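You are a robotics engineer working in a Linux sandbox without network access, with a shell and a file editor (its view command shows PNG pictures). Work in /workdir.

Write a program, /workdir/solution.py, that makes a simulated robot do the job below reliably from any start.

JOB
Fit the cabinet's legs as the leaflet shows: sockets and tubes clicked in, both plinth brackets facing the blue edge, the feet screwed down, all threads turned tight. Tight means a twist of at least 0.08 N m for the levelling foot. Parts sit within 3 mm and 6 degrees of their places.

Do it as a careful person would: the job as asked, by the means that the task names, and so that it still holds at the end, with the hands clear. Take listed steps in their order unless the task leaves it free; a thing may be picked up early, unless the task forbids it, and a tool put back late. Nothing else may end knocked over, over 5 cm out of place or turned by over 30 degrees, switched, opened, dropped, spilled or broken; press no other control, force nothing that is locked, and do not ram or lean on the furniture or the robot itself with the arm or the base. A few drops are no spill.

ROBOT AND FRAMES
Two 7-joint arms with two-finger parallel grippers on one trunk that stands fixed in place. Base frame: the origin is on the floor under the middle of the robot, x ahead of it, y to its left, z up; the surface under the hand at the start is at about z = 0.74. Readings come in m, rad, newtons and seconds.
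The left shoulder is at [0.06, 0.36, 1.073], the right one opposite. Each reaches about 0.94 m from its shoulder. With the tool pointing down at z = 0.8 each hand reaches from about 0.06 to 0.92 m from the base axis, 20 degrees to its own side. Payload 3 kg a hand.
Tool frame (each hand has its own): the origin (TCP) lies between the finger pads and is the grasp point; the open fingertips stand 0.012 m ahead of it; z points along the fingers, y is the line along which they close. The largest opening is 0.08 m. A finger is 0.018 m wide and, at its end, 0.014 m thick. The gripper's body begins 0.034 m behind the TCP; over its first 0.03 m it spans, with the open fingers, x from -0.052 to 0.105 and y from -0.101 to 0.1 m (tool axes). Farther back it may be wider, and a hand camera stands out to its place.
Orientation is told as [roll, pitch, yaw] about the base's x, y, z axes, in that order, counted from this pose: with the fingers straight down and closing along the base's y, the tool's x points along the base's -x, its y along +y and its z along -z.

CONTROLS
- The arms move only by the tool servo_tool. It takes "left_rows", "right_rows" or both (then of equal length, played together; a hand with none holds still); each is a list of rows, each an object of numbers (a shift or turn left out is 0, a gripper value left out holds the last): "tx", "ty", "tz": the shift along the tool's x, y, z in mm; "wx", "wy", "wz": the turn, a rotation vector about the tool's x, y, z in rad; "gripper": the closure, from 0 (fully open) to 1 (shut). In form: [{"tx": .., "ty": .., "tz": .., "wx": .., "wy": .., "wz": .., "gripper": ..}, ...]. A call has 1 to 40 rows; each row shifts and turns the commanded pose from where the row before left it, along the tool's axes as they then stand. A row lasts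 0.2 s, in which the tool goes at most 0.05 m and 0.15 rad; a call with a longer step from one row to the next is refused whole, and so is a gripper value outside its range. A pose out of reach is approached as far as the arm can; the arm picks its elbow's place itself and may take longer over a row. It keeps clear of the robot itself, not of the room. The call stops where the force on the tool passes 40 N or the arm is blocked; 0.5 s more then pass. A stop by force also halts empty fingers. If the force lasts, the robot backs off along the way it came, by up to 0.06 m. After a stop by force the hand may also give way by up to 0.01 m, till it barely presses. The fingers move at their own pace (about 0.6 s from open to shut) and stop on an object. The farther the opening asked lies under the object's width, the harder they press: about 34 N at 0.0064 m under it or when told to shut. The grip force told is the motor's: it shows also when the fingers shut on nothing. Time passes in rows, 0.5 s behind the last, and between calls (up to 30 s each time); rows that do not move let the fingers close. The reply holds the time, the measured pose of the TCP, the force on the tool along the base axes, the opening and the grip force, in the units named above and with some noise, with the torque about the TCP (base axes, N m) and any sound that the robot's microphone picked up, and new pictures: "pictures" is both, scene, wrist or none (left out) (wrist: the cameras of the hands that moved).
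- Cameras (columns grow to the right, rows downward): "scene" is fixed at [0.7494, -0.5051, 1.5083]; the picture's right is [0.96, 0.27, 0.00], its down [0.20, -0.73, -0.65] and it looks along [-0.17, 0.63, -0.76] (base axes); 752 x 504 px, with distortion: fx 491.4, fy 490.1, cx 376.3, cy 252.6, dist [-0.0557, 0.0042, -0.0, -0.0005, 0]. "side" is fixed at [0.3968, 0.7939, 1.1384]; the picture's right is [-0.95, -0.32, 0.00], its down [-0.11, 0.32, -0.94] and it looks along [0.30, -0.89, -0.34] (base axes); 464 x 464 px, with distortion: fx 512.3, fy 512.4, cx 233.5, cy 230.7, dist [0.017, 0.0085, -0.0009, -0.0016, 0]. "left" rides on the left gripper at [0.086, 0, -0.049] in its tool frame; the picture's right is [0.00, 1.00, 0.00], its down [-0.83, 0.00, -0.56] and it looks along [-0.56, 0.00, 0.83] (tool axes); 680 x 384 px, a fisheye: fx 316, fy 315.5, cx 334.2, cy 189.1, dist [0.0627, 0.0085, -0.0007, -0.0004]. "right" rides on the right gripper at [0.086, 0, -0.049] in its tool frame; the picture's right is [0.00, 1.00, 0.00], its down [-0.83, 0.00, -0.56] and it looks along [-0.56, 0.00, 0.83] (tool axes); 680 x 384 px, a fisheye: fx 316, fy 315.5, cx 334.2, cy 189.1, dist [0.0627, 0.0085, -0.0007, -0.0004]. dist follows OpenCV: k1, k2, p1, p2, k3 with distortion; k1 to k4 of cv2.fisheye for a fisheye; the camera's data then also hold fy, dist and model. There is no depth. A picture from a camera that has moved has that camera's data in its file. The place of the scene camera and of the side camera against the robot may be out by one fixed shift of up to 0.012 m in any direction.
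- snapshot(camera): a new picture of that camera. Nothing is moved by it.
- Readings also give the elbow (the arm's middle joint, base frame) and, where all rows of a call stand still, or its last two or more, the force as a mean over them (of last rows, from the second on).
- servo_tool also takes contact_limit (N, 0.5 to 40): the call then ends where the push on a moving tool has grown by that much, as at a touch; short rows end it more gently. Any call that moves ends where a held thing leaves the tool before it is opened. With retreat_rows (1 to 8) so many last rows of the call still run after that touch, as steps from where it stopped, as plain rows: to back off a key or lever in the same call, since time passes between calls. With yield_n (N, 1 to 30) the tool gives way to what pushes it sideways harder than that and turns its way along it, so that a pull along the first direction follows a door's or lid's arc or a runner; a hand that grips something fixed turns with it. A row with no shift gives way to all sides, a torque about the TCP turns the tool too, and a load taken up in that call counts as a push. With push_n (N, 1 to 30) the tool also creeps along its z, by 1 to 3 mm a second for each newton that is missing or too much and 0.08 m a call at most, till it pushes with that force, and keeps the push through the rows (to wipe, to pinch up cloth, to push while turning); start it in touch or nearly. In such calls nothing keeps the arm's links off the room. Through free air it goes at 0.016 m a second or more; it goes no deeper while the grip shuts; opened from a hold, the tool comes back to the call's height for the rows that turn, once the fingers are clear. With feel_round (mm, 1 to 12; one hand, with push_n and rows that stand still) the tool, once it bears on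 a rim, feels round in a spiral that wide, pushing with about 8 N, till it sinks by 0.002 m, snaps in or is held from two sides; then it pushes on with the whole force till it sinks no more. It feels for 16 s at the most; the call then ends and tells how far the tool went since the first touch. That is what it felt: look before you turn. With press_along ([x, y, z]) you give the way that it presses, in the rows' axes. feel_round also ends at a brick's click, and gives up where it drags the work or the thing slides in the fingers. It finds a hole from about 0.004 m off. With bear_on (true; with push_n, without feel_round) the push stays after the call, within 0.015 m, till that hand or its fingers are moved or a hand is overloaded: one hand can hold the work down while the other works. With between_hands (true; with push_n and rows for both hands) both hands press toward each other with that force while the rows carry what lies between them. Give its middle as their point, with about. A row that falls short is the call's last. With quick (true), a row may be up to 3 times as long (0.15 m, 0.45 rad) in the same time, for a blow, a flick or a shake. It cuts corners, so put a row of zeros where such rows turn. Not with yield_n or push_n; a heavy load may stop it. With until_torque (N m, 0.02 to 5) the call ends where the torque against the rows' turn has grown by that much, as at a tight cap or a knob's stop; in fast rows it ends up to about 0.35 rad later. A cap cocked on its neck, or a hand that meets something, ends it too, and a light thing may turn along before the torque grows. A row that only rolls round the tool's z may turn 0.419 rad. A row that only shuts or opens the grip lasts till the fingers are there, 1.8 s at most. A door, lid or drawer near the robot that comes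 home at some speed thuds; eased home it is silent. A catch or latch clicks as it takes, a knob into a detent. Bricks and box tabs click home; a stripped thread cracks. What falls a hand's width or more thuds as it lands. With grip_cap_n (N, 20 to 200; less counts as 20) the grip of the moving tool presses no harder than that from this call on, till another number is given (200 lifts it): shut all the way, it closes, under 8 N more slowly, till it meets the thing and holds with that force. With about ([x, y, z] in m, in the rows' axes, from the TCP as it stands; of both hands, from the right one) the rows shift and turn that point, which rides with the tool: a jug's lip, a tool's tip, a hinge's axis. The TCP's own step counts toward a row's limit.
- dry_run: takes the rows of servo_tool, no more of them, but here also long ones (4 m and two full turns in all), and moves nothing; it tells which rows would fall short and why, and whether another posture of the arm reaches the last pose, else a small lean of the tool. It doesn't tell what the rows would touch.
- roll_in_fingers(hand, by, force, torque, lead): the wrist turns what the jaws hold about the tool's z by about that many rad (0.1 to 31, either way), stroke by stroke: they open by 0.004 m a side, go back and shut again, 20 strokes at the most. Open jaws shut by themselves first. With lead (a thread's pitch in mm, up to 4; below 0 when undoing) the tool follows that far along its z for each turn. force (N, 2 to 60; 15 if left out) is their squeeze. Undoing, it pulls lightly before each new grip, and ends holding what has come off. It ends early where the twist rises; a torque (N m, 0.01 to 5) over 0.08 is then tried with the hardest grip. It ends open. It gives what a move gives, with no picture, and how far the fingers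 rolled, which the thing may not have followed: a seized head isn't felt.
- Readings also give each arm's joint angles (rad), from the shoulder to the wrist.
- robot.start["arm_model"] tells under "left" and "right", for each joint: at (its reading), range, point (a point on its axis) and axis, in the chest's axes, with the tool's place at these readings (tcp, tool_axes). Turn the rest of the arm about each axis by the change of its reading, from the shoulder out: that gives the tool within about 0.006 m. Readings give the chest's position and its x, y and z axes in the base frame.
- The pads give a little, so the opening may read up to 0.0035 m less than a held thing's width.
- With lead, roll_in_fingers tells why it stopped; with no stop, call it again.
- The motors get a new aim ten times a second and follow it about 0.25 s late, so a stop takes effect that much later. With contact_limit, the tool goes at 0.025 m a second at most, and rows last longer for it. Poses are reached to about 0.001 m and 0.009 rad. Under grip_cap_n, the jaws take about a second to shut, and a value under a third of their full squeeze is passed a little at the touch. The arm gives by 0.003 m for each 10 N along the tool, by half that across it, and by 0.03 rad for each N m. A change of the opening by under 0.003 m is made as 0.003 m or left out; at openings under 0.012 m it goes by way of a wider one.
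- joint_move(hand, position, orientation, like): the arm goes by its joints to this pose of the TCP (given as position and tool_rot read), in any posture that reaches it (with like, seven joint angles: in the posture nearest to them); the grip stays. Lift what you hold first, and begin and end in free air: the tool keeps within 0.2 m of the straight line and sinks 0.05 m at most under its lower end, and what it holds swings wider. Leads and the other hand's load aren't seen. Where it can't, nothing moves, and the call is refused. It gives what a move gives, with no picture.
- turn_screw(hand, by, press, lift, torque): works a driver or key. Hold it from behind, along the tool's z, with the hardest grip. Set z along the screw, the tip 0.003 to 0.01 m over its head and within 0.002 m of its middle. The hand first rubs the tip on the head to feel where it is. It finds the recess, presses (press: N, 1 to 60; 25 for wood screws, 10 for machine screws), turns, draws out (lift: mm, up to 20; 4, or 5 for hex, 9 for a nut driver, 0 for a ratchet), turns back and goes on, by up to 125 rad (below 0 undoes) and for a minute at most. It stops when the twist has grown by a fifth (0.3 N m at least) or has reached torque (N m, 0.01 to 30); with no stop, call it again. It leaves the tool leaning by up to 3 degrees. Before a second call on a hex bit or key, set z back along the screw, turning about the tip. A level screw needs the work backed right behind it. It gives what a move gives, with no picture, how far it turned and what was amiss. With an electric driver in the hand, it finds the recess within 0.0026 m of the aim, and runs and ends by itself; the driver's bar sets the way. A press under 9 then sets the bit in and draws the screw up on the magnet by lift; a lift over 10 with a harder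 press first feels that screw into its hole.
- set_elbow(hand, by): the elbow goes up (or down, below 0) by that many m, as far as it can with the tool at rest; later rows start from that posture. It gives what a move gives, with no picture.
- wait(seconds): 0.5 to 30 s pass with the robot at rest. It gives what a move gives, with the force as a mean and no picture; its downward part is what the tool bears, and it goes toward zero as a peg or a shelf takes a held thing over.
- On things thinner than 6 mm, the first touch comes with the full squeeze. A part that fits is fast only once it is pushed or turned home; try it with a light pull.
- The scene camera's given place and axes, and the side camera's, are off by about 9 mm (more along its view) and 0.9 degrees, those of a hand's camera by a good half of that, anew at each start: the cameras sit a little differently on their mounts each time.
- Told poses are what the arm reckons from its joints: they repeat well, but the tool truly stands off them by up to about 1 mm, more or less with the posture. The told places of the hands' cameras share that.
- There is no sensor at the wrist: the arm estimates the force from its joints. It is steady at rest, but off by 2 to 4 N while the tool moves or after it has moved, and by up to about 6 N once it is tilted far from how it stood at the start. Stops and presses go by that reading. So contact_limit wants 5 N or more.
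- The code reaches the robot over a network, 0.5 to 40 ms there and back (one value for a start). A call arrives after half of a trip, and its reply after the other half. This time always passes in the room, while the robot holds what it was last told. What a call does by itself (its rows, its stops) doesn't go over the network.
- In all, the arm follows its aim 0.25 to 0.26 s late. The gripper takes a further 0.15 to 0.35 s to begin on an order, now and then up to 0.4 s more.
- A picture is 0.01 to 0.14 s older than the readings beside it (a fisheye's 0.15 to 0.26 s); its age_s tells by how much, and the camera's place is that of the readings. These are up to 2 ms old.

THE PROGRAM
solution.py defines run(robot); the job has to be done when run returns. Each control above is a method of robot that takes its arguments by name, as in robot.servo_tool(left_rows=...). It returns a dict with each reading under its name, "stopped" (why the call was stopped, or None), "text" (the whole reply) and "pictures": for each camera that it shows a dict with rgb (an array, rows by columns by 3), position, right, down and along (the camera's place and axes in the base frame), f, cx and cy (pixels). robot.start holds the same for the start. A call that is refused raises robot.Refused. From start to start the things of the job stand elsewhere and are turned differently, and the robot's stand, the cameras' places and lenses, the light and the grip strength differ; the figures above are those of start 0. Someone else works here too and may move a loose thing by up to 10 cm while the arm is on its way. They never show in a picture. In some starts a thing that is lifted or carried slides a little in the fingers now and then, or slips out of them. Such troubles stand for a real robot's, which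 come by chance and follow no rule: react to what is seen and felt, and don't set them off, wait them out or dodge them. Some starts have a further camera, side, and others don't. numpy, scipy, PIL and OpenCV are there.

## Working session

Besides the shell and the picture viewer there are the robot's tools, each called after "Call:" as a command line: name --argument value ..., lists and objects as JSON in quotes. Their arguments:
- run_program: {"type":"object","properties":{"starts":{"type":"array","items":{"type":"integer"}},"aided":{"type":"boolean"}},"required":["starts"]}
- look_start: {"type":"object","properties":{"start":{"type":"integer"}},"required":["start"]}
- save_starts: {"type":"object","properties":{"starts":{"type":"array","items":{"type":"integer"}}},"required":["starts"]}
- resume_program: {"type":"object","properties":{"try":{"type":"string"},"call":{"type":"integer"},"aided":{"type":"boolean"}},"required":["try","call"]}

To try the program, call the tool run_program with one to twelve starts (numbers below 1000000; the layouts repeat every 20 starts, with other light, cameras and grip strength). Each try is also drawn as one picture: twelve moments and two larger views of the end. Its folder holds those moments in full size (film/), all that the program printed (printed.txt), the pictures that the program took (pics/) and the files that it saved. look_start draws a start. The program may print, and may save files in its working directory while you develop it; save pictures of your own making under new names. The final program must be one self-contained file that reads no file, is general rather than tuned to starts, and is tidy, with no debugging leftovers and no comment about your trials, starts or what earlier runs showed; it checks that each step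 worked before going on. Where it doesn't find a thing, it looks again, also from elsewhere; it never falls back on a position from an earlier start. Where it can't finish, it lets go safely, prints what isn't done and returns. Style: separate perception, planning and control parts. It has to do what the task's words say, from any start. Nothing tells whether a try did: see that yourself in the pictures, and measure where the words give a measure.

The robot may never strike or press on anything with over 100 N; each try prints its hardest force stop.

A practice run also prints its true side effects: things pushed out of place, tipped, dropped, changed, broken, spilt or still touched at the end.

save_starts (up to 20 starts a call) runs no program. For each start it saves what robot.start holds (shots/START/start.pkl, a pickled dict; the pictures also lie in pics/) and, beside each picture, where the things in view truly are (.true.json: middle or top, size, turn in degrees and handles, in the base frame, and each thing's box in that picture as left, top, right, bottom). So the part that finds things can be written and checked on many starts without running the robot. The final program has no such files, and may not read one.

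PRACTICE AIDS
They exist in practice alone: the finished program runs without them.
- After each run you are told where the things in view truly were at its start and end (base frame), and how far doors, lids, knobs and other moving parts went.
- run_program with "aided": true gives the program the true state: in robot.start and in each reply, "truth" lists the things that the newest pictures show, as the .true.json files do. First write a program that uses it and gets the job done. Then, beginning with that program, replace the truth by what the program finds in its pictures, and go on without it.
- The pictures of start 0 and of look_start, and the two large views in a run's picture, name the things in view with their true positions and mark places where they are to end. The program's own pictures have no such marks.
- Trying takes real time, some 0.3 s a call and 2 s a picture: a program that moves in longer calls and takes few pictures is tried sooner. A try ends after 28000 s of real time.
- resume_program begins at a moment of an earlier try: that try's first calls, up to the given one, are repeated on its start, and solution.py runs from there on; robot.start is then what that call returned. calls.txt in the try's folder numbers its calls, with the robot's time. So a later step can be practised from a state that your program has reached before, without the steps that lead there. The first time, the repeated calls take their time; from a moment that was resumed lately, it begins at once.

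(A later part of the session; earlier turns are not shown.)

```bash
cd /workdir; cat src/6_job.py
```

```text
# ======================================================================================
# The job
# ======================================================================================

ATTEMPTS = 10                                                     # for one part on one leg
ROUND_VIEWS = ((0.0, 0.1), (0.0, 0.8), (1.2, 0.6), (-1.2, 0.6))   # (turn, slant) of the line of sight
SURE = 0.45                                                       # share of an outline that confirms a part


class Job:
    def __init__(self, robot):
        self.arms = [Arm(robot, "left"), Arm(robot, "right")]
        self.scene = None
        self.working = None

    # ---- getting about ----

    def obstacles(self, without=None):
        return self.scene.obstacles(without) if self.scene else []

    def park(self, arm):
        rest = Pose(arm.shoulder + (0.38, 0.12 * np.sign(arm.shoulder[1]), 0.0), DOWN)
        if np.linalg.norm(arm.pose.p - rest.p) < 0.02:
            return
        self.working = arm
        try:
            arm.travel(route(arm, rest, WIDEST, self.obstacles()), gap=WIDEST)
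        except Setback:
            if arm.pose.p[2] < rest.p[2] - 0.07:
                raise
            arm.unwind(rest)

    def make_way(self, arm):
        for other in self.arms:
            if other is not arm:
                self.park(other)
        self.working = arm

    def choose(self, plans):
        """The first of the plans whose poses the robot says that it reaches, or None."""
        for plan in islice(plans, 15):
            self.make_way(plan.grip.arm)
            if plan.grip.arm.reaches([backed(plan.grip.tool, BACK_OFF), plan.grip.tool, *plan.stops]):
                return plan
        return None

    def grip_for_work(self, part, straight):
        plan = self.choose(working_plans(self.scene, self.arms, part, straight))
        if plan is None:
            raise Setback(f"no room to work on the {part.shape.name}")
        return plan.grip

    def move(self, arm, goal, gap=WIDEST, load=None, look=True):
        """Take the hand to a pose, with the other arm out of the way."""
        self.make_way(arm)
        way = route(arm, goal, max(gap, arm.gap), self.obstacles(), load)
        return arm.travel(way, gap=None if load else gap, look=look)

    # ---- looking ----

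    def look_round(self, arm, point, sights=ROUND_VIEWS, distance=0.32):
        """Views of a point from those of the given directions that the arm can take."""
        views = []
        self.make_way(arm)
        for swerve, slant in sights:
            about = turn((0.5 * arm.bearing(point) + swerve) * Z)
            axes = about @ turn((0.47 - slant) * Y) @ DOWN
            eye = point + distance * about @ (-np.sin(slant), 0, np.cos(slant))
            tool = Pose(eye - axes @ arm.camera.p, axes)
            if arm.may_reach(tool) and room(arm, tool, WIDEST, self.obstacles()) > 0.025 and arm.reaches([tool]):
                views.append(self.move(arm, tool))
        return views

    def locate_panel(self):
        for arm in self.arms:
            panel = find_panel(arm.first_view)
            if panel:
                return panel
        for x, y, arm in product((0.62, 0.45, 0.75), (0.05, 0.25, 0.45), self.arms):
            point = np.array([x, y * np.sign(arm.shoulder[1]), TABLE_TOP])
            for view in self.look_round(arm, point, ((0.0, 0.4),), 0.42):
                panel = find_panel(view)
                if panel:
                    return panel
        raise Setback("the panel was not found")

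    def survey(self):
        """Find the panel, calibrate both hand cameras on its holes, and find the parts."""
        panel, views, sides = self.locate_panel(), [], []
        for arm in self.arms:
            side = np.sign(arm.shoulder[1]) * Y
            own = self.look_round(arm, panel.p + 0.05 * side, ROUND_VIEWS + ((0.0, 0.45),), 0.36)
            own += self.look_round(arm, panel.p + 0.25 * side, distance=0.34)
            arm.correction, seen = calibrate(own, panel)
            if self.scene is None:
                panel, self.scene = seen, Scene(seen)
            arm.set_offset(panel.p - seen.p)
            for view in own:
                view.shift(arm.offset)
            views += own
            sides.append(panel.p + 0.25 * side)
        self.search(views, sides, fallen=False)
        self.scene.furnish()
        if any(self.scene.missing().values()):
            self.take_stock(panel.p)
            self.scene.furnish()

    def search(self, views, places, fallen):
        scene = self.scene
        scene.loose += find_parts(views, scene.parts(), scene.furniture, scene.missing(), places, fallen)

    def take_stock(self, place):
        """Look round a place, then farther afield, until all loose parts are accounted for."""
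        scene, views = self.scene, []
        farther = [scene.panel.p + (x, y, 0) for x, y in product((0, 0.15, -0.15), (0, -0.25, 0.25, -0.45, 0.45))]
        stations = [np.r_[place[:2], scene.panel.p[2]]]
        stations += sorted((s for s in farther if apart(s, place) > 0.1), key=lambda s: apart(s, place))
        for station in stations:
            arm = min(self.arms, key=lambda a: apart(a.shoulder, station) - 0.1 * (a is self.working))
            views += self.look_round(arm, station)
            self.recheck(views, station)
            for fallen in (False, True):
                self.search(views, [station], fallen)
            if not any(scene.missing().values()):
                return

    def recheck(self, views, station):
        """Forget the loose parts near a station that are no longer where they were."""
        for part in [p for p in self.scene.loose if apart(p.middle, station) < 0.2]:
            showing = [view for view in views if view.shows(view.project(part.middle), 25)]
            if len(showing) >= 2:
                spread = [0.003] * 3 + [0.05 * (part.pose.tilt > 0.01)] * 2 + [0.05]
                part.pose, support = refine(part, showing, self.scene.obstacles(part), spread)
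                if support < SURE:
                    self.scene.loose.remove(part)

    def sight_part(self, part, view):
        """Correct a loose part's pose from a close view."""
        fallen = part.pose.tilt > 0.01
        spread = (0.004, 0.004, 0.0005 * fallen, 0.02 * fallen, 0.02 * fallen, 0.1)
        pose, support = refine(part, [view], self.scene.obstacles(part), spread, windows=(10, 5, 3, 2))
        if support < SURE:
            raise Setback(f"the {part.shape.name} is not where it was")
        part.pose = pose

    def sight_leg(self, leg, view, others):
        """Correct a leg's place from a close view of its hole or of what stands in it."""
        stack = [part for part in self.scene.stack(leg) if part.shape in (SOCKET, TUBE)]
        mark = stack[-1] if stack else Part(HOLE, Pose(leg.base))
        others = others + [p for p in self.scene.parts() if p.shape is not mark.shape or apart(p.pose.p, leg.base) > 0]
        pose, support = refine(mark, [view], others, (0.004, 0.004, 0, 0, 0, 0), windows=(10, 5, 3, 2))
        if support < SURE:
            raise Setback(f"{leg.name} is not where it was")
        leg.base = leg.base + pose.p - mark.pose.p

    def sight_hold(self, grip, view):
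        """Correct the hold if the view shows that the part has slid in the fingers."""
        tool = view.tool
        held = grip.part.at(tool @ grip.hold.inverse())
        pose, support = find_in_hand(held, view, self.obstacles())
        slid = np.linalg.norm(pose(held.shape.skin) - held.points, axis=1).max()
        if support > SURE and (slid > 0.002 or not held.shape.round):
            grip.hold = pose.inverse() @ tool
        return grip.part.at(tool @ grip.hold.inverse())

    def sight_entered(self, part, leg, view):
        """Find how deep a part stands on its leg."""
        shape, scene = part.shape, self.scene
        if shape is BRACKET:
            self.sight_leg(leg, view, [])
        aside = 0.0004 if shape is BRACKET else 0.002
        fits = [refine(part.at(Pose(scene.place(shape, leg, height).p, swing(part.pose.axis, Z) @ part.pose.R)),
                       [view], scene.obstacles(part), (aside, aside, 0.004, 0, 0, 0.1), windows=(10, 5, 3, 2))
                for height in np.arange(shape.seat, shape.mouth, 0.006)]
        part.pose, support = max(fits, key=lambda fit: fit[1])
        if support < SURE:
            raise Setback(f"the {shape.name} is not seen on {leg.name}")

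    # ---- handling ----

    def approach(self, grip):
        """Bring the open fingers round the part, after a last close look at it."""
        arm = grip.arm
        self.sight_part(grip.part, self.move(arm, backed(grip.tool, BACK_OFF), grip.opening))
        arm.settle_at(backed(grip.tool, BACK_OFF - 0.015))
        if not arm.creep(grip.tool):
            raise Setback(f"the fingers met something on their way to the {grip.part.shape.name}")

    def pick(self, grip):
        self.approach(grip)
        grip.arm.close_on(grip.width)
        grip.hold = grip.part.pose.inverse() @ grip.arm.pose
        self.scene.loose.remove(grip.part)

    def carry(self, grip, goal):
        """Take the held part to a pose and give the view from there."""
        view = self.move(grip.arm, goal @ grip.hold, grip.width, grip.part.at(grip.hold.inverse()))
        if grip.arm.gap < grip.width - 0.008:
            grip.arm.holding = False
            raise Setback(f"the {grip.part.shape.name} is no longer in the fingers")
        return view

    def let_go(self, grip):
        """Release the part, draw back, and give the view from there."""
        arm = grip.arm
        grip.part.pose = arm.pose @ grip.hold.inverse()
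        arm.set_gap(grip.opening)
        if grip.part not in self.scene.loose:
            self.scene.loose.append(grip.part)
        return arm.go(backed(arm.pose, BACK_OFF), 0.02, look=True)

    def set_down(self, grip, goal):
        self.sight_hold(grip, self.carry(grip, goal.shifted(0.04 * Z)))
        grip.arm.creep((goal @ grip.hold).shifted(-0.003 * Z), 6)
        self.let_go(grip)
        self.scene.loose.remove(grip.part)
        self.take_stock(goal.p)

    def lead_in(self, grip, axes, leg):
        """Lead the held part into its place on the leg, far enough for it to stay there."""
        arm, shape, origin = grip.arm, grip.part.shape, grip.part.pose
        for _ in range(4):
            view = self.carry(grip, Pose(leg.base + (shape.mouth + BACK_OFF) * Z, axes))
            held = self.sight_hold(grip, view)
            if shape.round:
                axes = swing(held.pose.axis, Z) @ held.pose.R
            self.sight_leg(leg, view, [held])
            over = Pose(leg.base + (shape.mouth + 0.004) * Z, axes) @ grip.hold
            arm.settle_at(over)
            if shape.round or not arm.creep(over.shifted(-(shape.entry + 0.007) * Z), 5, 0.0015):
                arm.feel_in()
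            if (arm.pose @ grip.hold.inverse()).p[2] < leg.base[2] + shape.mouth - shape.entry:
                if not shape.round:
                    self.run_down(grip, axes, leg)
                self.sight_entered(grip.part, leg, self.let_go(grip))
                return
            arm.go(arm.pose.shifted(0.02 * Z), 0.005)
        self.set_down(grip, origin)

    def run_down(self, grip, axes, leg):
        """Take the held bracket down the tube as far as the hand gets, and turn it to face the right way."""
        arm = grip.arm
        low = leg.base[2] + lowest_release(self.scene, grip, axes, leg)
        arm.creep(arm.pose.shifted((low - (arm.pose @ grip.hold.inverse()).p[2]) * Z))
        held = self.sight_hold(grip, arm.go(arm.pose, look=True))
        error = wrap(heading(held.pose.R[:, 0]) - heading(axes[:, 0]))
        if abs(error) > np.radians(1):
            arm.creep(arm.pose.turned(turn(-error * Z), held.pose.p), 12)

    def bring(self, shape, leg):
        """Put a part into the leg, or where that can't be done at once, make one easier to take."""
        plan = self.choose(fitting_plans(self.scene, self.arms, shape, leg))
        if plan:
            self.pick(plan.grip)
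            self.lead_in(plan.grip, plan.goal.R, leg)
            return True
        plan = self.choose(setting_down_plans(self.scene, self.arms, shape, leg))
        if plan:
            self.pick(plan.grip)
            self.set_down(plan.grip, plan.goal)
        return plan is not None

    # ---- making fast ----

    def click_in(self, part, leg):
        """Press on the part's rim with the fingertips until it clicks."""
        shape, rim = part.shape, part.shape.solids[-1]
        grip = self.grip_for_work(part, straight=True)
        arm, gap = grip.arm, rim.radius + rim.bore - 0.011

        def on_top(height):
            return Pose(leg.base + (height + shape.length + 0.012) * Z, grip.tool.R)

        standing = part.pose.p[2] - leg.base[2]
        self.move(arm, on_top(standing + 0.02), gap, look=False)
        for force in (30, 40, 40):
            arm.settle_at(on_top(standing + 0.004))
            proud = arm.push(force) - on_top(shape.seat).p[2]
            if any(each.clicked for each in self.arms) and proud < 0.004:
                return True
        self.sight_entered(part, leg, arm.go(on_top(shape.seat + 0.05), 0.015, gap=grip.opening, look=True))
        return False

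    def square(self, part, leg):
        """See that the bracket lies on the collar with its plate to the blue edge; else set it so."""
        goal = self.scene.place(BRACKET, leg)
        error = wrap(heading(part.pose.R[:, 0]) - heading(goal.R[:, 0]))
        if abs(error) < np.radians(4) and part.pose.p[2] - goal.p[2] < 0.0025:
            return True
        grip = self.grip_for_work(part, straight=False)
        self.approach(grip)
        grip.arm.close_on(grip.width)
        grip.hold = part.pose.inverse() @ grip.arm.pose
        for share in np.linspace(0, 1, 2 + int(abs(error) / 0.3))[1:]:
            grip.arm.creep(Pose(part.pose.p, turn(-share * error * Z) @ part.pose.R) @ grip.hold, 12)
        grip.arm.creep(goal @ grip.hold, 6)
        self.sight_entered(part, leg, self.let_go(grip))
        return False

    def screw_down(self, part, leg):
        """Turn the foot until the thread is tight, and try the twist once more."""
        grip = self.grip_for_work(part, straight=True)
        arm = grip.arm
        self.approach(grip)
        turns = 2 * np.pi * THREAD_LENGTH * 1000 / THREAD_PITCH_MM
        tight = (arm.screw(turns + 12, 0.15) or arm.screw(turns, 0.15)) and arm.screw(1, 0.3)
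        arm.set_gap(WIDEST)
        self.sight_entered(part, leg, arm.go(backed(arm.pose, BACK_OFF), 0.02, look=True))
        return tight and abs(part.pose.p[2] - leg.base[2] - FOOT.seat) < 0.003

    # ---- the steps ----

    def recover(self):
        """Let go, draw the hand back and find out how things stand now."""
        arm = self.working
        place = arm.pose.p
        if arm.holding:
            arm.creep(arm.pose.shifted((TABLE_TOP + 0.015 - place[2]) * Z), 6)
        arm.set_gap(min(WIDEST, max(arm.gap, 0.03) + 0.015))
        arm.creep(backed(arm.pose, 0.04), 15)
        self.take_stock(place)

    def fit(self, shape, leg):
        """One part on one leg; tells whether it is done."""
        finish = {SOCKET: self.click_in, TUBE: self.click_in, BRACKET: self.square, FOOT: self.screw_down}[shape]
        for arm in self.arms:
            arm.clicked = False
        upset = False
        for _ in range(ATTEMPTS):
            try:
                if upset:
                    self.recover()
                    upset = False
                part = self.scene.entered(shape, leg)
                if part is None:
                    if not self.bring(shape, leg):
                        return False
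                elif finish(part, leg):
                    self.scene.loose.remove(part)
                    leg.fitted.append(shape)
                    return True
            except Setback as setback:
                print(f"{shape.name} on {leg.name}: {setback}")
                upset = True
        return False

    def assemble(self):
        self.survey()
        for shape in KIT:
            legs = [leg for leg in self.scene.legs if leg.needs[len(leg.fitted):][:1] == [shape]]
            while legs:
                leg = next_leg(self.scene, self.arms, shape, legs)
                legs.remove(leg)
                self.fit(shape, leg)

    def leave(self):
        """Put down what is still held, take both hands clear and say what is left undone."""
        for arm in self.arms:
            try:
                if arm.holding:
                    arm.creep(arm.pose.shifted((TABLE_TOP + 0.015 - arm.pose.p[2]) * Z), 6)
                    arm.set_gap(WIDEST)
                self.park(arm)
            except Setback as setback:
                print(f"The {arm.side} hand could not be taken clear: {setback}")
        undone = [f"{shape.name} on {leg.name}" for leg in (self.scene.legs if self.scene else [])
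                  for shape in leg.needs if shape not in leg.fitted]
        if self.scene is None or undone:
            print("Not done:", ", ".join(undone) or "all of it")
        else:
            print("All four legs are fitted.")


def run(robot):
    job = Job(robot)
    try:
        job.assemble()
    except Setback as setback:
        print(f"Stopped: {setback}")
    job.leave()
```

```bash
cd /workdir; cat dev/debug.py dev/faults.py dev/ed.py dev/story.sh dev/lib.py dev/mc.py; ls runs | tail -20
```

```text
# ---------------- development logging (not part of the final file) ----------------
import sys as _sys, time as _time, pickle as _pickle, traceback as _tb
np.set_printoptions(precision=1, suppress=True, linewidth=200)
def P(*a):
    with open('log.txt', 'a') as f: print(*a, file=f)
_T = {'truth': None, 'n': 0, 't': 0}
def _rv(R): return np.degrees(Rotation.from_matrix(R).as_rotvec())
def _near(part):
    T = [t for t in (_T['truth'] or []) if part.shape.name in t['name']]
    if not T: return ''
    t = min(T, key=lambda t: np.linalg.norm(np.array(t['centre']) - part.middle))
    return f"true-fit {(np.array(t['centre']) - part.middle) * 1e3} tilt {t.get('tilt')} yaw {t.get('yaw')}"
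class _Robot:
    def __init__(s, r): s._r = r; s.start = r.start; s.Refused = r.Refused
    def __getattr__(s, k):
        f = getattr(s._r, k)
        def g(**kw):
            who = _sys._getframe(1); names = []
            while who and len(names) < 7: names.append(who.f_code.co_name); who = who.f_back
            names = [n for n in names if not n.startswith(('_', '<')) and n not in ('travel', 'go', 'g', 'w')][:2]
            r = f(**kw); _T['n'] += 1
            if r.get('truth'): _T['truth'] = r['truth']
            side = kw.get('hand') or ('left' if 'left_rows' in kw else 'right')
            if k == 'dry_run':
                if 'every row' not in r['text']: P('   dry', side, r['text'][:150].replace('\n', ' '))
                return r
            if side + '_position' not in r: return r
            _T['t'] = r['t']
            P(f"{r['t']:6.1f} {side[0]} {'<'.join(names):22s} p={np.array(r[side + '_position']) * 1e3} r={np.degrees(r[side + '_tool_rot'])} F={np.array(r[side + '_wrist_force'])} g={r[side + '_finger_gap'] * 1e3:.1f} q={np.array(r[side + '_joint angles'])[[2, 4, 5, 6]]}",
              r.get('heard') or '', str(r.get('stopped') or '')[:110], 'PIC' if r.get('pictures') else '')
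            return r
        return g
_refine = refine
def refine(part, views, others, spread, *a, **k):
    pose, sup = _refine(part, views, others, spread, *a, **k)
    who = _sys._getframe(1).f_code.co_name
    if who.startswith(('sight', 'recheck')):
        P(f"     {who} {part.shape.name} d={(pose.p - part.pose.p) * 1e3} rot={_rv(pose.R @ part.pose.R.T)} sup={sup:.2f}", _near(part.at(pose)) if who != 'sight_leg' else pose.p * 1e3)
    return pose, sup
_find = find_parts
def find_parts(views, known, furniture, wanted, centre, fallen):
    t = _time.time(); r = _find(views, known, furniture, wanted, centre, fallen)
    P('  find_parts', 'fallen' * fallen, len(views), {k.name: v for k, v in wanted.items() if v}, centre[0] * 1e3, f'{_time.time() - t:.1f}s')
    for p in r: P('     found', p.shape.name, p.pose.p * 1e3, 'tilt %.0f' % np.degrees(p.pose.tilt), _near(p))
    return r
_fih = find_in_hand
def find_in_hand(held, view, others):
    t = _time.time(); pose, sup = _fih(held, view, others)
    P(f"     sight_hold {held.shape.name} d={(pose.p - held.pose.p) * 1e3} rot={_rv(pose.R @ held.pose.R.T)} sup={sup:.2f}", _near(held.at(pose)), f'{_time.time() - t:.1f}s'); return pose, sup
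_cal = calibrate
def calibrate(views, panel):
    c, p = _cal(views, panel); P('  calibrate', len(views), c.p * 1e3, _rv(c.R), p.p * 1e3, _rv(p.R)); return c, p
def _wrap(cls, name, show):
    f = getattr(cls, name)
    def w(self, *a, **k):
        try: r = f(self, *a, **k)
        except Setback as e:
            if name in ('bring', 'click_in', 'square', 'screw_down', 'recover'): P('!! SETBACK', name, e)
            raise
        show(self, r, *a); return r
    setattr(cls, name, w)
_wrap(Job, 'sight_entered', lambda s, r, part, leg, view: P(f"     entered {part.shape.name} over seat {(part.pose.p - s.scene.place(part.shape, leg).p) * 1e3} yaw {np.degrees(wrap(heading(part.pose.R[:, 0]) - heading(s.scene.panel.R[:, 0]))):.1f}", _near(part)))
_wrap(Job, 'fit', lambda s, r, shape, leg: P('== fit', shape.name, leg.name, r, 'calls', _T['n'], 't', _T['t']))
for _n in ('bring', 'click_in', 'square', 'screw_down', 'recover'): _wrap(Job, _n, lambda *a: None)
_choose = Job.choose
def _ch(self, plans):
    t = _time.time(); r = _choose(self, plans); g = r and r.grip
    P('  plan', plans.__qualname__.split('.')[0], f'{_time.time() - t:.1f}s', g and (g.arm.side, g.part.pose.p * 1e3, 'tilt %.0f lean %.0f skew %.0f w %.0f' % (*np.degrees([g.part.pose.tilt, lean(g.tool), lean(g.hold)]), g.width * 1e3)))
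    return r
Job.choose = _ch
_run = run
_said = []
def print(*a, file=None, _p=print):
    if file: return _p(*a, file=file)
    _said.append(' '.join(map(str, a))); P('>>', *a)
def run(robot):
    try:
        _run(_Robot(robot)); _sys.stdout.write(f'{len(_said) - 1} setbacks; {_said[-1][:200]}\n')
    except Exception:
        P(_tb.format_exc()); raise


# ---------------- development fault injection (not part of the final file) ----------------
_F = {'rng': None, 'drops': 0}
DROP, SLIDE, MOST = 0.22, 0.25, 3
_carry, _pick, _init = Job.carry, Job.pick, Job.__init__
def _finit(self, robot):
    _F['rng'] = np.random.default_rng(int(abs(robot.start['pictures']['left']['f']) * 1e3 + np.asarray(robot.start['pictures']['left']['rgb']).sum()) + SEED); _init(self, robot)
def _fpick(self, grip):
    _pick(self, grip); rng = _F['rng']; grip.fresh = True
    if rng.random() < SLIDE:
        d = Pose(np.array([rng.uniform(-.002, .002), 0, rng.uniform(-.005, .005)]), turn(rng.uniform(-.15, .15) * Y))
        grip.hold = grip.hold @ d; P('## FAULT slide', d.p * 1e3, _rv(d.R))
def _fcarry(self, grip, goal):
    rng, arm = _F['rng'], grip.arm
    if getattr(grip, 'fresh', False) and _F['drops'] < MOST and rng.random() < DROP:
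        _F['drops'] += 1
        way = route(arm, goal @ grip.hold, grip.width, self.obstacles(), grip.part.at(grip.hold.inverse()))
        rows = arm._rows(way, 0.04); k = int(len(rows) * rng.random() ** 1.5)
        rows = rows[:k + 2]; rows[k] = dict(rows[k], gripper=1 - min(WIDEST, grip.width + 0.008) / WIDEST)
        P('## FAULT drop', grip.part.shape.name, k)
        arm._servo(rows + [{}] * 3); arm._servo([{'gripper': 1.0}]); arm.holding = False
        r = arm.robot.snapshot(camera='scene')
        if r.get('truth'):
            P('## truth', [(np.round(t['centre'], 3).tolist(), t.get('tilt'), t.get('yaw')) for t in r['truth'] if grip.part.shape.name in t['name']])
        raise Setback('the part slipped out of the fingers')
    grip.fresh = False
    return _carry(self, grip, goal)
Job.carry, Job.pick, Job.__init__ = _fcarry, _fpick, _finit
SEED = 0
def sub(f, a, b, n=1):
    f='/workdir/'+f
    s=open(f).read(); assert s.count(a)>=1, (f,a); open(f,'w').write(s.replace(a,b) if n==0 else s.replace(a,b,n))
M,PE,SE,PL,C,J,D=['src/1_models.py','src/2_perception.py','src/3_search.py','src/4_planning.py','src/5_control.py','src/6_job.py','dev/debug.py']
#!/bin/bash
# story.sh run starts...
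r=$1; shift
for s in "$@"; do echo "--- $s"; awk '/== fit socket|FAULT drop|^>>/{on=1} on' runs/${r}_start$s/log.txt | grep -E "^>>|^## (FAULT drop|truth)|  plan .*None|  plan sett|found|False|plan .*lean [1-9]|Trace|Error" | cut -c1-${W:-170}; done
import sys,glob,json,os,time,pickle
src=''.join(open(f).read() for f in sorted(glob.glob('/workdir/src/[1-9]_*.py')))
open('/workdir/dev/prog.py','w').write(src)
sys.path.insert(0,'/workdir/dev')
from prog import *
from cam import show
np.set_printoptions(precision=2,suppress=True,linewidth=170)
CAM=Pose(np.array([.086,0,-.049]),np.array([[0,1,0],[-.8290,0,-.5592],[-.5592,0,.8290]]).T)
ID=Pose(np.zeros(3))
def loadv(f,corr=ID,gap=0.08):
    f=f[:-4] if f.endswith('.png') else f
    d=json.load(open(f+'.json')); d['rgb']=cv2.imread(f+'.png')[:,:,::-1].copy()
    v=View(d,ID,gap,corr); return View(d,v.told@CAM.inverse(),gap,corr)
RZ=turn(np.pi*Z)
def truekit():
    P=[Part(SOCKET,Pose(np.array([x,y,.760]))) for x in(.54,.63) for y in(.263,.353)]
    P+=[Part(TUBE,Pose(np.array([.715,y,.758]))) for y in(.263,.353,-.163,-.253)]
    P+=[Part(BRACKET,Pose(np.array([.7900,y,.758]),RZ)) for y in(.308,-.208)]
    P+=[Part(FOOT,Pose(np.array([x,y,.758]))) for x in(.54,.63) for y in(-.163,-.253)]
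    return P
def draw(v,parts,others=None,s=2,g=0.7,crop=None):
    im=cv2.resize((255*(v.raw/255.)**g).astype(np.uint8),None,fx=s,fy=s,interpolation=cv2.INTER_CUBIC)
    for p in parts:
        pts,px,n,sg,ol=contour(p,v,parts if others is None else others)
        if not len(px): continue
        o,st=nearest_edges(v.channel(p.shape),px,n,sg,2)
        for q,a,b in zip(px,o,st):
            c=(0,255,0) if abs(a)<1.3 and b>0.03 else (255,0,0)
            cv2.circle(im,tuple(np.round(((q+.5)*s-.5)*16).astype(int)),14,c,-1,cv2.LINE_AA,4)
    if crop is not None:
        c=(v.project(crop[0])*s).astype(int); h=crop[1]*s
        im=np.pad(im,((h,h),(h,h),(0,0)))[max(c[1],0):max(c[1],0)+2*h,max(c[0],0):max(c[0],0)+2*h]
    return im
import re
def runcal(R):
    out={}
    for side,l in zip(('left','right'),[l for l in open(R+'/log.txt') if 'calibrate' in l]):
        fs=sorted(glob.glob(R+f'/pics/*_{side}.png')); n=int(l.split()[1])
        V=[loadv(f) for f in fs[1:1+n]]
        out[side]=calibrate(V,find_panel(loadv(fs[0])) or Pose(np.array([.665,.05,.776]),RZ))+(V,)
    return out
def piclog(R):
    """[(file, log line, following lines)]"""
    fs=sorted(glob.glob(R+'/pics/*.png'),key=lambda f:int(os.path.basename(f).split('_')[0])); fs=[f for f in fs if '/000_' not in f and 'scene' not in f]
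    L=open(R+'/log.txt').read().split('\n'); idx=[i for i,l in enumerate(L) if l.rstrip().endswith('PIC')]
    assert len(fs)==len(idx),(len(fs),len(idx))
    return [(f,L[i],L[i+1:i+16]) for f,i in zip(fs,idx)]
def gapof(l): return float(re.search(r'g=(\S+)',l)[1])/1e3
class FakeRobot:
    class Refused(Exception): pass
    def __init__(s,n=0): s.start=pickle.load(open(f'/workdir/shots/{n}/start.pkl','rb'))
def fakescene():
    sc=Scene(Pose(np.array([.665,.05,.776]),RZ)); sc.loose=truekit(); sc.furnish(); r=FakeRobot()
    return sc,[Arm(r,'left'),Arm(r,'right')]
from lib import *
import prog
def rests(shape):
    """stable orientations from the convex hull"""
    from scipy.spatial import ConvexHull
    pts=np.vstack([s.skin(0.004) for s in shape.solids]); H=ConvexHull(pts)
    com={'socket':(0,0,.022),'tube':(0,0,.05),'bracket':(.009,0,.0095),'foot':(0,0,.054)}[shape.name]
    return H,np.array(com)
_H={}
def settle(shape,R):
    if shape not in _H: _H[shape]=rests(shape)
    H,com=_H[shape]; V=H.points[H.vertices]-com
    d=-R[2]; h=lambda d:(V@d).max(); rng=np.random.default_rng(0)
    for st in [.04]*60+[.01]*20+[.003]*10:
        c=unit(d+st*unit(rng.normal(size=(24,3)))); hs=(V@c.T).max(0)
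        if hs.min()<h(d)-1e-6: d=c[hs.argmin()]
    return swing(R@d,-Z)@R
def drop(sc,shape,xy,R):
    R=settle(shape,R); p=Part(shape,Pose(np.r_[xy,.85]-R@(shape.length/2*Z),R))
    for _ in range(40):
        d=min(f.distance(p.points).min() for f in sc.furniture)
        if d<.0002: break
        p.pose=p.pose.shifted(-d*Z)
    return p
def stage(shape,rng):
    sc,arms=fakescene(); order=list(KIT); k=order.index(shape)
    for s in order[:k]:
        sc.loose=[p for p in sc.loose if p.shape is not s]
        for l in sc.legs:
            if s in l.needs: l.fitted.append(s)
    legs=[l for l in sc.legs if shape in l.needs]; rng.shuffle(legs)
    own=[p for p in sc.loose if p.shape is shape]; rng.shuffle(own)
    for l in legs[1:]: l.fitted.append(shape)
    sc.loose=[p for p in sc.loose if p.shape is not shape]
    return sc,arms,legs[0],own[0]
def trial(shape,seed,verbose=False):
    rng=np.random.default_rng(seed); sc,arms,leg,home=stage(shape,rng)
    while True:
        s=rng.random()**2; xy=(1-s)*home.pose.p[:2]+s*leg.base[:2]+rng.normal(size=2)*.035
        if not(.5<xy[0]<.82 and -.29<xy[1]<.39): continue
        p=drop(sc,shape,xy,Rotation.random(random_state=rng.integers(1e9)).as_matrix())
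        if p.pose.tilt>.1 and p.pose.p[2]<.85 and all(o.distance(p.points).min()>.001 for o in sc.parts()) and sc.furniture[4].distance(p.points).min()>.002: break
    sc.loose.append(p); story=[]; t=time.time()
    for k in range(6):
        story.append('%d@%d,%d'%(np.degrees(p.pose.tilt),*(p.middle[:2]*1e3)))
        pl=next(prog.fitting_plans(sc,arms,shape,leg),None)
        if pl: story.append('FIT %s lean %d skew %d'%(pl.grip.arm.side[0],np.degrees(lean(pl.grip.tool)),np.degrees(lean(pl.grip.hold)))); ok=True; break
        pl=next(prog.setting_down_plans(sc,arms,shape,leg),None); ok=False
        if not pl: story.append('NONE'); break
        story.append('set %s %d>%d'%(pl.grip.arm.side[0],np.degrees(lean(pl.grip.tool)),np.degrees(lean(pl.goal@pl.grip.hold))))
        p.pose=drop(sc,shape,p.at(pl.goal).middle[:2],pl.goal.R).pose
    return ok,k,f"{shape.name} {seed} {leg.name} {' '.join(story)} {time.time()-t:.0f}s"
if __name__=='__main__':
    if len(sys.argv)>3: prog.MOST_LEAN=np.radians(float(sys.argv[3]))
    for shape in KIT:
        if shape.name[0] not in sys.argv[1]: continue
        R=[trial(shape,s) for s in range(int(sys.argv[2]))]
        for r in R:
            if not r[0] or os.environ.get('V'): print(r[2])
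        print('==',shape.name,sum(r[0] for r in R),'of',len(R),'set-downs',np.bincount([r[1] for r in R if r[0]]),flush=True)
015_start4
015_start5
015_start6
015_start7
015_start9
016_start6
017_start6
018_start6
019_start20
019_start21
019_start22
019_start23
019_start24
019_start25
019_start26
019_start27
019_start28
019_start29
019_start30
019_start31
```

```bash
cd /workdir; ls runs/019_start21 | head; sed -n 118,135p runs/019_start21/calls.txt | cut -c1-300; grep -n "pop" runs/019_start*/log.txt | cut -c1-300
```

```text
calls.txt
film
film.png
log.txt
pics
printed.txt
solution.py
118 248.0 s servo_tool
119 267.4 s servo_tool
120 269.3 s servo_tool
121 270.9 s servo_tool
122 271.1 s dry_run
123 272.0 s servo_tool
124 273.2 s servo_tool
125 274.1 s servo_tool
126 275.0 s servo_tool
127 277.6 s servo_tool
128 278.9 s servo_tool
129 282.6 s servo_tool
130 282.6 s dry_run
131 285.5 s servo_tool
132 286.7 s servo_tool
133 289.2 s servo_tool
134 290.9 s servo_tool
135 293.2 s servo_tool
runs/019_start21/log.txt:166: 278.9 r push<click_in          p=[755.3 -49.7 904.5] r=[ 0.1  0.7 16.3] F=[ 0.7 -0.3 -0.6] g=16.3 q=[ 0.1 -0.1  1.1  0.2] pop  
runs/019_start22/log.txt:239: 393.1 l push<click_in          p=[575.2 152.5 911. ] r=[-0.3  0.9  4.7] F=[ 1.4 -0.3 -1.4] g=15.9 q=[ 0.7 -0.3  0.7  0.7] pop  
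```

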